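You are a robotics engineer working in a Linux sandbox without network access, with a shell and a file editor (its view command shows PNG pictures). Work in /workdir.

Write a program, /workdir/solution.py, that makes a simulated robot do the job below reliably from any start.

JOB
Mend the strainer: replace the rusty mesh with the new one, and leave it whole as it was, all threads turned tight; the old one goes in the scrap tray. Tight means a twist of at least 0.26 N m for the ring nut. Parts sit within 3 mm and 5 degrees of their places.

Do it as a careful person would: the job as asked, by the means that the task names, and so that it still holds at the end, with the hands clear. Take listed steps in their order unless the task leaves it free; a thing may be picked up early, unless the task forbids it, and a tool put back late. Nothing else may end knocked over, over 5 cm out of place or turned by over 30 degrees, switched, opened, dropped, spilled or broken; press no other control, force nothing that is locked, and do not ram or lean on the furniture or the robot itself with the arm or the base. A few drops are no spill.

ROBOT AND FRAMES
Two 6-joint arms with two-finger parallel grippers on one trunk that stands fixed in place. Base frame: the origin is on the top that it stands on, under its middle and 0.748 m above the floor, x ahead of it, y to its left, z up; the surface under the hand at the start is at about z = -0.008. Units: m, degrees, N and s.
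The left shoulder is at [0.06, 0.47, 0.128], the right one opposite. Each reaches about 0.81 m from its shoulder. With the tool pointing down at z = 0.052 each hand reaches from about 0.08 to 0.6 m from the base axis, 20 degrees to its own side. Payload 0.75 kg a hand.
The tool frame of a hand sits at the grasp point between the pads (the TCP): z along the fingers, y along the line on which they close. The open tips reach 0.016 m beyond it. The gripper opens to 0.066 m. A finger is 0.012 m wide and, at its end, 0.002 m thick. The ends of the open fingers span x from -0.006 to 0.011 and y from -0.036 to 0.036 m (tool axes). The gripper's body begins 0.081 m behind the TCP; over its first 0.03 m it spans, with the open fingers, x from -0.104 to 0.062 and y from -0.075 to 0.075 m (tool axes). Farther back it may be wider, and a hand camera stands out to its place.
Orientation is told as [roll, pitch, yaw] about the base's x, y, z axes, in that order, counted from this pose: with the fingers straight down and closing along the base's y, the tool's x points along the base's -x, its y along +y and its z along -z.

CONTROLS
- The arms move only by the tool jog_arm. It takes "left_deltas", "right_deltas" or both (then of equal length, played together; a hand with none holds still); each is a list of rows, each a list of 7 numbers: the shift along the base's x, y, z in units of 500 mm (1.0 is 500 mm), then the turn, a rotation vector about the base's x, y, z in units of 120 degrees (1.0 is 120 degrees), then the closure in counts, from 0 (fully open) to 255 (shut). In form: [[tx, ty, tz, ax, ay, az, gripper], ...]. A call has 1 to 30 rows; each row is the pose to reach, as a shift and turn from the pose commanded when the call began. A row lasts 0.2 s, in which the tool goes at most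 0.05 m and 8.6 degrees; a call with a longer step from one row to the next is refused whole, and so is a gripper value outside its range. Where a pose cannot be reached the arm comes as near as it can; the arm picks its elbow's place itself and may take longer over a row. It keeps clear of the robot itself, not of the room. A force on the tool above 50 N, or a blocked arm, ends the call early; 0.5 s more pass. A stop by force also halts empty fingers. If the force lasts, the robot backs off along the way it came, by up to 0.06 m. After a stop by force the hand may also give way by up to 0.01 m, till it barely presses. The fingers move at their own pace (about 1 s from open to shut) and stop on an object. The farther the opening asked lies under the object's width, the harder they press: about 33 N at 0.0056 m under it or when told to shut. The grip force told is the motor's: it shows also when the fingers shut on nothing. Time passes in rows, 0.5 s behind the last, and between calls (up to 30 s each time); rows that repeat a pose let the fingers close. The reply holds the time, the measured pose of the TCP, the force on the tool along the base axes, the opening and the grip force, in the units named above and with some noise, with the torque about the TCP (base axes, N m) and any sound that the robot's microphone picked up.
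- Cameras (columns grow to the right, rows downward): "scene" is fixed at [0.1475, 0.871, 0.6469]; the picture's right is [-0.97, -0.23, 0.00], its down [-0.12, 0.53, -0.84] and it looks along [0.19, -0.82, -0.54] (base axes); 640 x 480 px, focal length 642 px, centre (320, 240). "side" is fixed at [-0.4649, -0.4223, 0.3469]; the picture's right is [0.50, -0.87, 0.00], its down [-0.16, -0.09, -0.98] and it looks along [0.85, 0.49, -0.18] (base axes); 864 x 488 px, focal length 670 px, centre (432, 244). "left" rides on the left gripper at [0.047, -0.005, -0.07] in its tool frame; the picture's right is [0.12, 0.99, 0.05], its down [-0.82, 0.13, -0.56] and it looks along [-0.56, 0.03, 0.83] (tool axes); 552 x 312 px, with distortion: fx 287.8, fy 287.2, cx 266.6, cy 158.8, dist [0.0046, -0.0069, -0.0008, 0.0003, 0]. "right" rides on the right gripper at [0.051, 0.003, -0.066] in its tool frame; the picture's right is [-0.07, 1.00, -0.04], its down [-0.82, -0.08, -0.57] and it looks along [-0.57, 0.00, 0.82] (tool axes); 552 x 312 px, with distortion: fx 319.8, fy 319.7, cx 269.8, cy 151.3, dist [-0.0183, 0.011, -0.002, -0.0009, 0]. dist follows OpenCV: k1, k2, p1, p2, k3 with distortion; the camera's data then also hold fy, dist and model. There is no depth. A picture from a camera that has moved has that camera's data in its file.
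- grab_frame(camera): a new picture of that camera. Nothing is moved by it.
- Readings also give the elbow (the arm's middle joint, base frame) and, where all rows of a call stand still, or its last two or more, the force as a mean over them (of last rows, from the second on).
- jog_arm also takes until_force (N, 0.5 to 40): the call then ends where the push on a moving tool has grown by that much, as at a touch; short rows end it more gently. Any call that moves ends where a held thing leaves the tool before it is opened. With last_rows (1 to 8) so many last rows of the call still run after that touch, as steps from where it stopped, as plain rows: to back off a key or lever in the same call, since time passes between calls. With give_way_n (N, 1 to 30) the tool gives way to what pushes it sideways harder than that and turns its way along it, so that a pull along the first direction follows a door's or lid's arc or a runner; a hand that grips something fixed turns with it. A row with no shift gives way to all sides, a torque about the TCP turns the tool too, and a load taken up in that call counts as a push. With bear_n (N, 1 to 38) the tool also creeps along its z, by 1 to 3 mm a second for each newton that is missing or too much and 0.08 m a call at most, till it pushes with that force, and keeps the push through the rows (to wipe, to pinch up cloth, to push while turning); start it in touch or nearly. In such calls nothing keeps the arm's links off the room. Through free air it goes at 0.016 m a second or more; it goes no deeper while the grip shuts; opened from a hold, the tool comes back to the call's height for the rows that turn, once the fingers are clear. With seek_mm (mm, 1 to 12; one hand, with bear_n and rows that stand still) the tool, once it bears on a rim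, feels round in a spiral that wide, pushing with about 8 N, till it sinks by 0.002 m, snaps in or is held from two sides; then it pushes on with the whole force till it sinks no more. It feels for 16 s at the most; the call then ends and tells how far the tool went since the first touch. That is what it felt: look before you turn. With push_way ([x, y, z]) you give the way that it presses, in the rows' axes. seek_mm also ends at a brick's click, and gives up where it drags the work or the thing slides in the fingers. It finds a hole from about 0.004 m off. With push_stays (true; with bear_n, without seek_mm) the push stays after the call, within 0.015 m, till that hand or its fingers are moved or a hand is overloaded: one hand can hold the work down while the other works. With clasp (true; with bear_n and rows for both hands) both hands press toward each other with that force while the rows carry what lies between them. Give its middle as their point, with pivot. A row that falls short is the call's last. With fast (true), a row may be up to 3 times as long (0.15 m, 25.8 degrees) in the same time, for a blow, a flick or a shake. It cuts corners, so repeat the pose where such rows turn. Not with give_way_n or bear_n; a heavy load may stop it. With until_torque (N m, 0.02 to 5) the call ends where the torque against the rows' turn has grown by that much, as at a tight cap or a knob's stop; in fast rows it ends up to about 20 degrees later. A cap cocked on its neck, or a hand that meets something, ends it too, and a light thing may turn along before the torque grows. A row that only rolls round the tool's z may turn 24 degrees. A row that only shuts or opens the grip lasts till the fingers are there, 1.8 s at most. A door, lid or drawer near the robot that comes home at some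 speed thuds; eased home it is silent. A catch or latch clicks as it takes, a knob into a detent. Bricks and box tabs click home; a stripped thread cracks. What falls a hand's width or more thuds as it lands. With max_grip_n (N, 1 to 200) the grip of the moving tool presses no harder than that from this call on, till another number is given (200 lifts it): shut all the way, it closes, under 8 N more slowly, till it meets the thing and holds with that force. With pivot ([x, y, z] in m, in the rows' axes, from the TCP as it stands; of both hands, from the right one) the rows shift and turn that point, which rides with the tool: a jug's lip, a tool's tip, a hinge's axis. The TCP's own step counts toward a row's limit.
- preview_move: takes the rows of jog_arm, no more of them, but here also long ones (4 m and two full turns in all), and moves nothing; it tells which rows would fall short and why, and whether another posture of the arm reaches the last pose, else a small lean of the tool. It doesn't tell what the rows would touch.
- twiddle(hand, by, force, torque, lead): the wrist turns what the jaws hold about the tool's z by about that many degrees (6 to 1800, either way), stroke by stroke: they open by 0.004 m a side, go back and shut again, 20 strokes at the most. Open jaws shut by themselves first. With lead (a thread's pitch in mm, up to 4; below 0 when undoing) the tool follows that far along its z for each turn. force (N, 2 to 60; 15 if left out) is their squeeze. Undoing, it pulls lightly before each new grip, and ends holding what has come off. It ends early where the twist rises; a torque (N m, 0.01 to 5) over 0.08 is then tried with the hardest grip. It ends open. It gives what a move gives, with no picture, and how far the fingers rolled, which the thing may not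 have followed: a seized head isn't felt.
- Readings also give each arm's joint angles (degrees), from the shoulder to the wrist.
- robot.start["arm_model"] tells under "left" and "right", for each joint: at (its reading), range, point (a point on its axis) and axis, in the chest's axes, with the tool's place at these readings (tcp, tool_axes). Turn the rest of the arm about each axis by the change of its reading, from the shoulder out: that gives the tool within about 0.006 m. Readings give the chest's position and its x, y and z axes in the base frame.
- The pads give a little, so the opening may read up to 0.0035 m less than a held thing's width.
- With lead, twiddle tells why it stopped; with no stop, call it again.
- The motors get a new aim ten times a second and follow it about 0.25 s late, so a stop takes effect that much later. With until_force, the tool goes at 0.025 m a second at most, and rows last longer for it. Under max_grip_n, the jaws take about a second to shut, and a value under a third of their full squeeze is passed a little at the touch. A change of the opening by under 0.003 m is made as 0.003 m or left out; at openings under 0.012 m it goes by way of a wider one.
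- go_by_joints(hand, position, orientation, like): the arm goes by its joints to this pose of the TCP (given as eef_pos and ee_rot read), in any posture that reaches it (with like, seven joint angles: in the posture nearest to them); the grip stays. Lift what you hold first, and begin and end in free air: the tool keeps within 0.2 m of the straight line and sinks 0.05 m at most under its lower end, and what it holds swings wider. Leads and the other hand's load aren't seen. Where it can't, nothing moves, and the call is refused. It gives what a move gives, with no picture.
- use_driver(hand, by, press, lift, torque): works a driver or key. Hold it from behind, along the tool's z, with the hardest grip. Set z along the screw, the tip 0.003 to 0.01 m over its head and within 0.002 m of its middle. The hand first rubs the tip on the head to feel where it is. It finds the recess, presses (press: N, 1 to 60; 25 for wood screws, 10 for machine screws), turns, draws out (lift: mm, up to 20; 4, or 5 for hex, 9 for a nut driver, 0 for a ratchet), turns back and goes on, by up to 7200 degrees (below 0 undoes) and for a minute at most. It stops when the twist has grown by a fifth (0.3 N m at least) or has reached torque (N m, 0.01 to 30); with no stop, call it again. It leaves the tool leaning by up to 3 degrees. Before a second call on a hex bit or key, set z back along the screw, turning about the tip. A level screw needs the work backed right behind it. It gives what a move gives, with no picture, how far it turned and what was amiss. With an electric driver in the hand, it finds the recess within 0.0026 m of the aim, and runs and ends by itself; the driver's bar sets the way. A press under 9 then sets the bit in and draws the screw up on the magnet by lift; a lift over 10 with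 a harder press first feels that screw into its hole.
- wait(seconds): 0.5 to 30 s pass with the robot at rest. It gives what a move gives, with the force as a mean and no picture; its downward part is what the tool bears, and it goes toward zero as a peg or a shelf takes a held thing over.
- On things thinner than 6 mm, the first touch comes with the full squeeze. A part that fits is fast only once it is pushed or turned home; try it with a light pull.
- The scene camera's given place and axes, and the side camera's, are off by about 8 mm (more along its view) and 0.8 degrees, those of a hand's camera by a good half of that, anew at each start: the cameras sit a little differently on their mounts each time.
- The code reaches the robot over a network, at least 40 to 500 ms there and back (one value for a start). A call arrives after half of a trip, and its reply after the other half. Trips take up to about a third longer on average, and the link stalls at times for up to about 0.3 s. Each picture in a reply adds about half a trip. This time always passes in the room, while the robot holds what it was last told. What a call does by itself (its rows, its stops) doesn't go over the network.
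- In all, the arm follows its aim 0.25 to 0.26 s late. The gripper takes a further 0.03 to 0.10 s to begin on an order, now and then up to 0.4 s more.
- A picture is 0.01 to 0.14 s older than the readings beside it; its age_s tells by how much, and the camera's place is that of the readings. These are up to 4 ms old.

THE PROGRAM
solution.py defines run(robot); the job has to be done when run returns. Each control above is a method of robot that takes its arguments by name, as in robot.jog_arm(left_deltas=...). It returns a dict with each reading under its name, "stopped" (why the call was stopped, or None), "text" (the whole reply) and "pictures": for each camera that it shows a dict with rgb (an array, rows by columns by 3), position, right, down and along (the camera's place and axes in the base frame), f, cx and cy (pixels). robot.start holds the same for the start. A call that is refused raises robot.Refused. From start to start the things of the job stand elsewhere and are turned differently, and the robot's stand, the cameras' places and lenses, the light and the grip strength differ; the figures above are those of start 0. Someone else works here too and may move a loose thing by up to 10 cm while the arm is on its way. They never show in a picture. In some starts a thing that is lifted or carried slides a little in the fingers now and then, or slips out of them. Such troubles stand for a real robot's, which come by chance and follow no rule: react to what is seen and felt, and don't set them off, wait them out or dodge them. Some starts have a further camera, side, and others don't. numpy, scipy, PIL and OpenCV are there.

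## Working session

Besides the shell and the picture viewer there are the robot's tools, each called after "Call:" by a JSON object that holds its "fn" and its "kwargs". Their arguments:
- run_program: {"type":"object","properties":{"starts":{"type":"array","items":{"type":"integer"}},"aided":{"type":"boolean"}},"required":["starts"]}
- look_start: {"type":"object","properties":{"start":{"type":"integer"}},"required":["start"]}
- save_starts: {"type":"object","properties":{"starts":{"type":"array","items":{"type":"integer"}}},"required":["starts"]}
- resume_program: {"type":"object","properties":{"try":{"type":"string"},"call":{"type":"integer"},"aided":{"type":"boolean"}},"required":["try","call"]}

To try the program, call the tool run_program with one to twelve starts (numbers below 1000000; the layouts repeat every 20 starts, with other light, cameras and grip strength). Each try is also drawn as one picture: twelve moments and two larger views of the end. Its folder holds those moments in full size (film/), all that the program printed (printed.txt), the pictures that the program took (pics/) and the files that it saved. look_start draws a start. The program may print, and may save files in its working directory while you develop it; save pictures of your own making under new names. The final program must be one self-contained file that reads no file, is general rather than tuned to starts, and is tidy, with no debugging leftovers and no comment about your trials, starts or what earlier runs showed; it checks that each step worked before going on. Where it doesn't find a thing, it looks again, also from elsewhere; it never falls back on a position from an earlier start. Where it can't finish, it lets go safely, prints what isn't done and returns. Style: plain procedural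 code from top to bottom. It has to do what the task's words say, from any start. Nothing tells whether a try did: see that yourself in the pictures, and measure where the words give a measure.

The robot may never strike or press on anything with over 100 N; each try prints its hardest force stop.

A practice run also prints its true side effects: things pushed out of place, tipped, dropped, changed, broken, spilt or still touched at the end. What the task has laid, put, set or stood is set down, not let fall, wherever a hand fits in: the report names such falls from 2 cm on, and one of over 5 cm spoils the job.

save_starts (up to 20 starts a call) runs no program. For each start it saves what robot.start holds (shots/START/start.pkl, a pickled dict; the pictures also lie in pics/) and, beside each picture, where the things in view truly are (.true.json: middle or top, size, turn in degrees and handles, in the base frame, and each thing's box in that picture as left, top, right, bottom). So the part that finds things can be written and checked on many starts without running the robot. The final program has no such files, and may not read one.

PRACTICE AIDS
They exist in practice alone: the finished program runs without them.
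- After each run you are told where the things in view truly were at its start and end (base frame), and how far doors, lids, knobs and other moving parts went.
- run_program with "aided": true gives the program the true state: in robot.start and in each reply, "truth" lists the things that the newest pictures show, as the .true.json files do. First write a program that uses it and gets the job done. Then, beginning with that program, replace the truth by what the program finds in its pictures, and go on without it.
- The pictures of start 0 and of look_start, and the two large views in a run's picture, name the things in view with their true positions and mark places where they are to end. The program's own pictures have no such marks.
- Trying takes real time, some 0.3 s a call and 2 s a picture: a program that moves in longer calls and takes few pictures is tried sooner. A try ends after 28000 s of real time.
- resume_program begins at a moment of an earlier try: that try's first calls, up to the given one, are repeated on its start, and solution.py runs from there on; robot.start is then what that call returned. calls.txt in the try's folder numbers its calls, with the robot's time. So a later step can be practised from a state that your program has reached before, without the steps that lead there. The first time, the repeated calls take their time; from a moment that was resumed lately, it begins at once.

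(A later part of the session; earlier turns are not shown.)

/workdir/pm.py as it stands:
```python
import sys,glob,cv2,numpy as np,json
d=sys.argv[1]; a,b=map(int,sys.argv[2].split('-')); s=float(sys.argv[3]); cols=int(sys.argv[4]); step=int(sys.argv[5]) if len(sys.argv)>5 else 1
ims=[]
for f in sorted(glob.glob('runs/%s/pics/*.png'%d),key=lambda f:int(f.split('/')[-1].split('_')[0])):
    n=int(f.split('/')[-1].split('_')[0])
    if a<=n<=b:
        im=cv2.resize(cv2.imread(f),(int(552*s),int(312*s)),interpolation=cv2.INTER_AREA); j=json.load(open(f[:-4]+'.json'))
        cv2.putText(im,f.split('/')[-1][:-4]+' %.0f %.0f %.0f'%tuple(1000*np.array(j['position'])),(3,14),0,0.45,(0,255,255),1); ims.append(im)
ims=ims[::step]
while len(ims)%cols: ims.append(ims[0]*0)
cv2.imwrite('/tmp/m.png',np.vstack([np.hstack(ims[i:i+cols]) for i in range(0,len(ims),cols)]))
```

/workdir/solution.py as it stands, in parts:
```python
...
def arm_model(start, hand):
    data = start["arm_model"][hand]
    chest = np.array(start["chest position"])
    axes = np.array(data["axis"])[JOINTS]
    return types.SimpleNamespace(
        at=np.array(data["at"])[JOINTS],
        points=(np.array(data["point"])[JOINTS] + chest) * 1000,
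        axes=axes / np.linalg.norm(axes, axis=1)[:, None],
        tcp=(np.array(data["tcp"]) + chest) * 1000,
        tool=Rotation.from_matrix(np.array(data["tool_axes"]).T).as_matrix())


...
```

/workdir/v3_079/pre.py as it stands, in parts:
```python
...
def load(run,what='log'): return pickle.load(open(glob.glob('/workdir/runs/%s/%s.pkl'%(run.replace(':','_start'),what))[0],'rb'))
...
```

View /tmp/m.png

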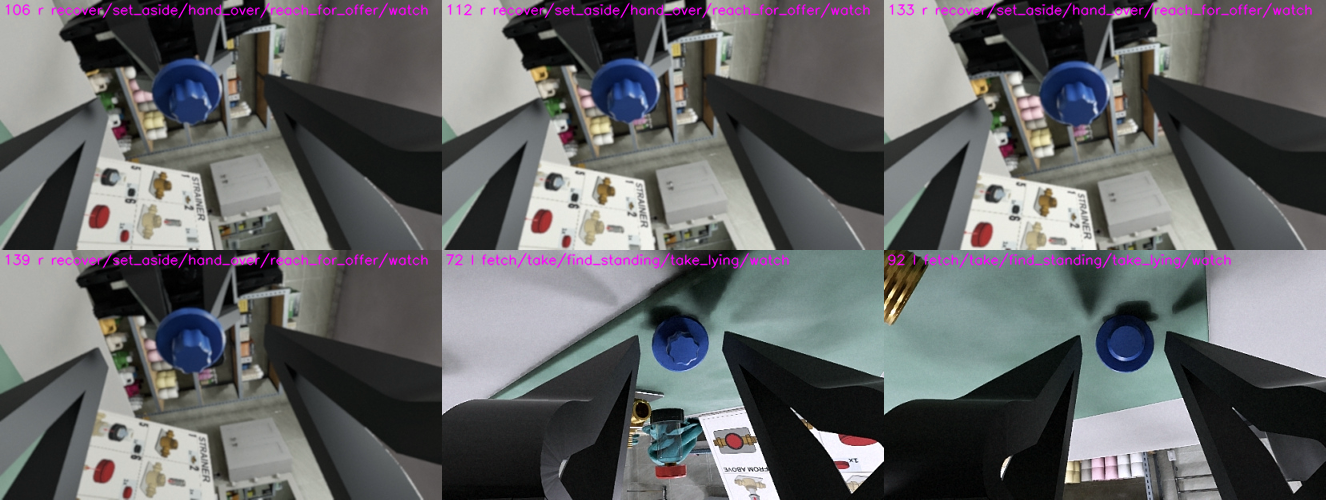

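```bash
cd /workdir && ls runs/079_start530/pics | grep png | sed 's/.png//' | tr '\n' ' ' | cut -c1-1500
```

```text
000_left 000_right 000_scene 000_side 004_left 006_left 009_left 013_right 015_right 018_right 020_right 024_right 027_right 032_left 036_left 037_left 040_left 043_left 051_left 053_left 082_left 085_left 109_left 111_left 131_left 137_left 158_left 161_left 185_left 187_left 189_left 191_left 196_left 199_left 201_left 207_left 209_left 212_left 214_left 219_left 237_left 241_left 246_left 250_left 258_left 260_left 264_right 271_left 272_right 275_right 278_right 281_right 283_right 285_right 291_left 292_right 294_right 296_right 299_right 316_right 318_right 322_right 324_right 328_right 331_right 334_right 336_right 338_right 339_right 343_right 346_right 348_right 352_right 374_right 377_left 379_left 381_left 383_left 395_left 398_left 423_left 426_left 429_left 431_left 433_left 452_left 455_left 457_left 461_left 465_left 468_left 473_left 475_left 476_left 479_left 483_left 485_left 493_left 496_left 499_left 503_left 507_left 513_left 529_left 541_left 553_left 574_left 578_left 581_left 592_left 595_left 598_left 599_left 602_left 605_left 616_left 619_left 636_left 643_left 666_left 669_left 687_left 692_left 711_left 715_left 721_left 725_left 729_left 733_left 737_left 741_left 745_left 748_left 750_left 795_left 
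```

```bash
cd /workdir && L=$(ls runs/079_start530/pics | grep png | grep -v '^000' | cut -d_ -f1); a=$(echo "$L" | sed -n 90p); b=$(echo "$L" | sed -n 97p); echo $a $b "trouble at" $(echo "$L" | sed -n 94p); python3 pm.py 079_start530 $((10#$a))-$((10#$b)) 0.62 4 && cp /tmp/m.png /tmp/m530.png
```

```text
476 503 trouble at 493
```

View /tmp/m530.png

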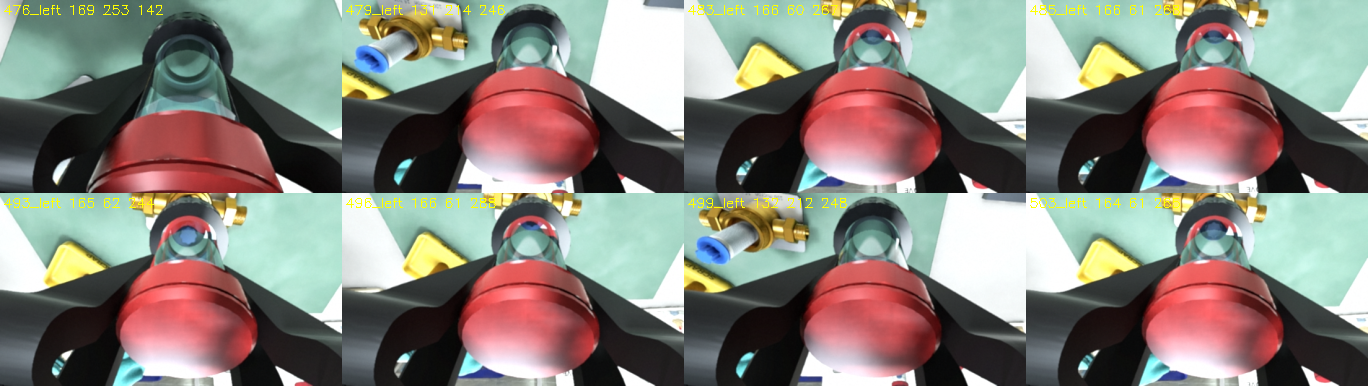

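```bash
cd /workdir && ls runs/079_start530/film | tr '\n' ' '; python3 - <<'E'
import glob,cv2,numpy as np,json
ends=[];carry=[]
for s in range(525,537):
    d='runs/079_start%d'%s
    fs=sorted(f for f in glob.glob(d+'/film/*') if f.endswith(('png','jpg')))
    im=cv2.imread(fs[11]); h,w=im.shape[:2]
    im=cv2.resize(im[int(h*.15):int(h*.95),int(w*.1):int(w*.9)],(340,255),interpolation=cv2.INTER_AREA); cv2.putText(im,str(s),(3,16),0,0.6,(0,0,255),2); ends.append(im)
    best=None
    for f in sorted(glob.glob(d+'/pics/*.png')):
        if '/000_' in f: continue
        p=cv2.imread(f); q=p.astype(int); red=((q[...,2]>q[...,1]*1.6)&(q[...,2]>q[...,0]*1.5)&(q[...,2]>70)&(q[...,0]>q[...,1]*0.75)).mean()
        z=json.load(open(f[:-4]+'.json'))['position'][2]
        if red>0.05 and z>0.225: best=p
    p=cv2.resize(best,(226,128),interpolation=cv2.INTER_AREA); cv2.putText(p,str(s),(3,14),0,0.5,(0,255,255),1); carry.append(p)
A=np.vstack([np.hstack(ends[i:i+4]) for i in (0,4,8)]); B=np.vstack([np.hstack(carry[i:i+6]) for i in (0,6)])
cv2.imwrite('/tmp/ends079.png',np.vstack([A,np.pad(B,((0,0),(0,4),(0,0)))]))
E
cmp solution.py final_079.py && cmp solution.py runs/079_start536/solution.py && echo "solution.py is the tried file"; cat runs/079_*/printed.txt
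```

```text
00_0s.png 01_45s.png 02_82s.png 03_119s.png 04_172s.png 05_239s.png 06_368s.png 07_507s.png 08_660s.png 09_771s.png 10_901s.png 11_1001s.png solution.py is the tried file
The ring nut is tightened with 0.54 N m.
The ring nut is tightened with 0.56 N m.
The ring nut is tightened with 0.62 N m.
The ring nut is tightened with 0.51 N m.
The ring nut is tightened with 0.58 N m.
Trouble: the strainer is not where it was.
The ring nut is tightened with 0.46 N m.
The ring nut is tightened with 0.55 N m.
The ring nut is tightened with 0.41 N m.
The ring nut is tightened with 0.42 N m.
The ring nut is tightened with 0.41 N m.
The ring nut is tightened with 0.42 N m.
The ring nut is tightened with 0.66 N m.
```

View /tmp/ends079.png

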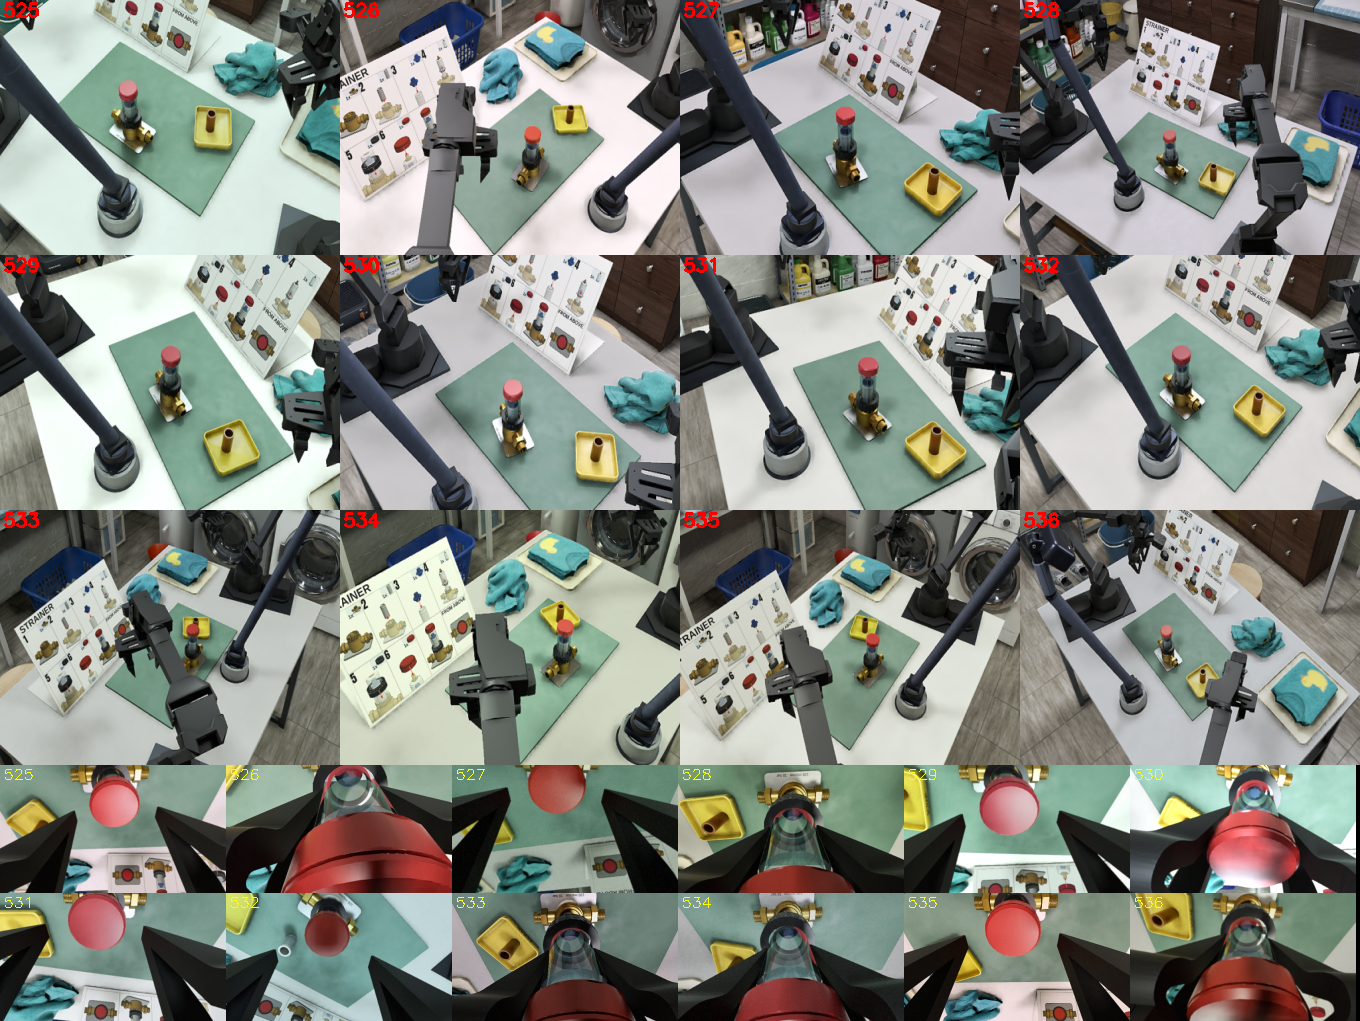

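```bash
cd /workdir && python3 - <<'E'
import glob,cv2,numpy as np,json
carry=[]
for s in (525,527,529,531,532,535):
    best=np.zeros((312,552,3),np.uint8)
    for f in sorted(glob.glob('runs/079_start%d/pics/*.png'%s)):
        if '/000_' in f: continue
        p=cv2.imread(f); q=p[280:,200:350].astype(int); red=((q[...,2]>q[...,1]*1.4)&(q[...,2]>q[...,0]*1.3)&(q[...,2]>35)).mean()
        if red>0.4 and json.load(open(f[:-4]+'.json'))['position'][2]>0.2: best=p
    p=cv2.resize(best,(226,128),interpolation=cv2.INTER_AREA); cv2.putText(p,str(s),(3,14),0,0.5,(0,255,255),1); carry.append(p)
cv2.imwrite('/tmp/carry079.png',np.hstack(carry))
E
```

```text
(no output)
```

View /tmp/carry079.png

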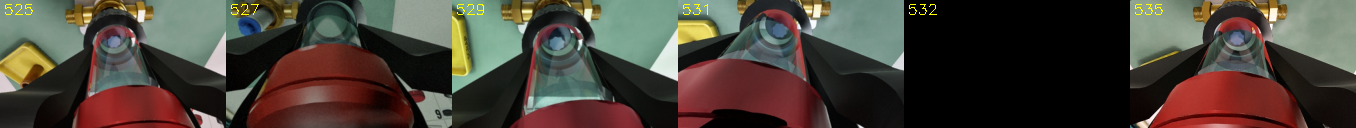

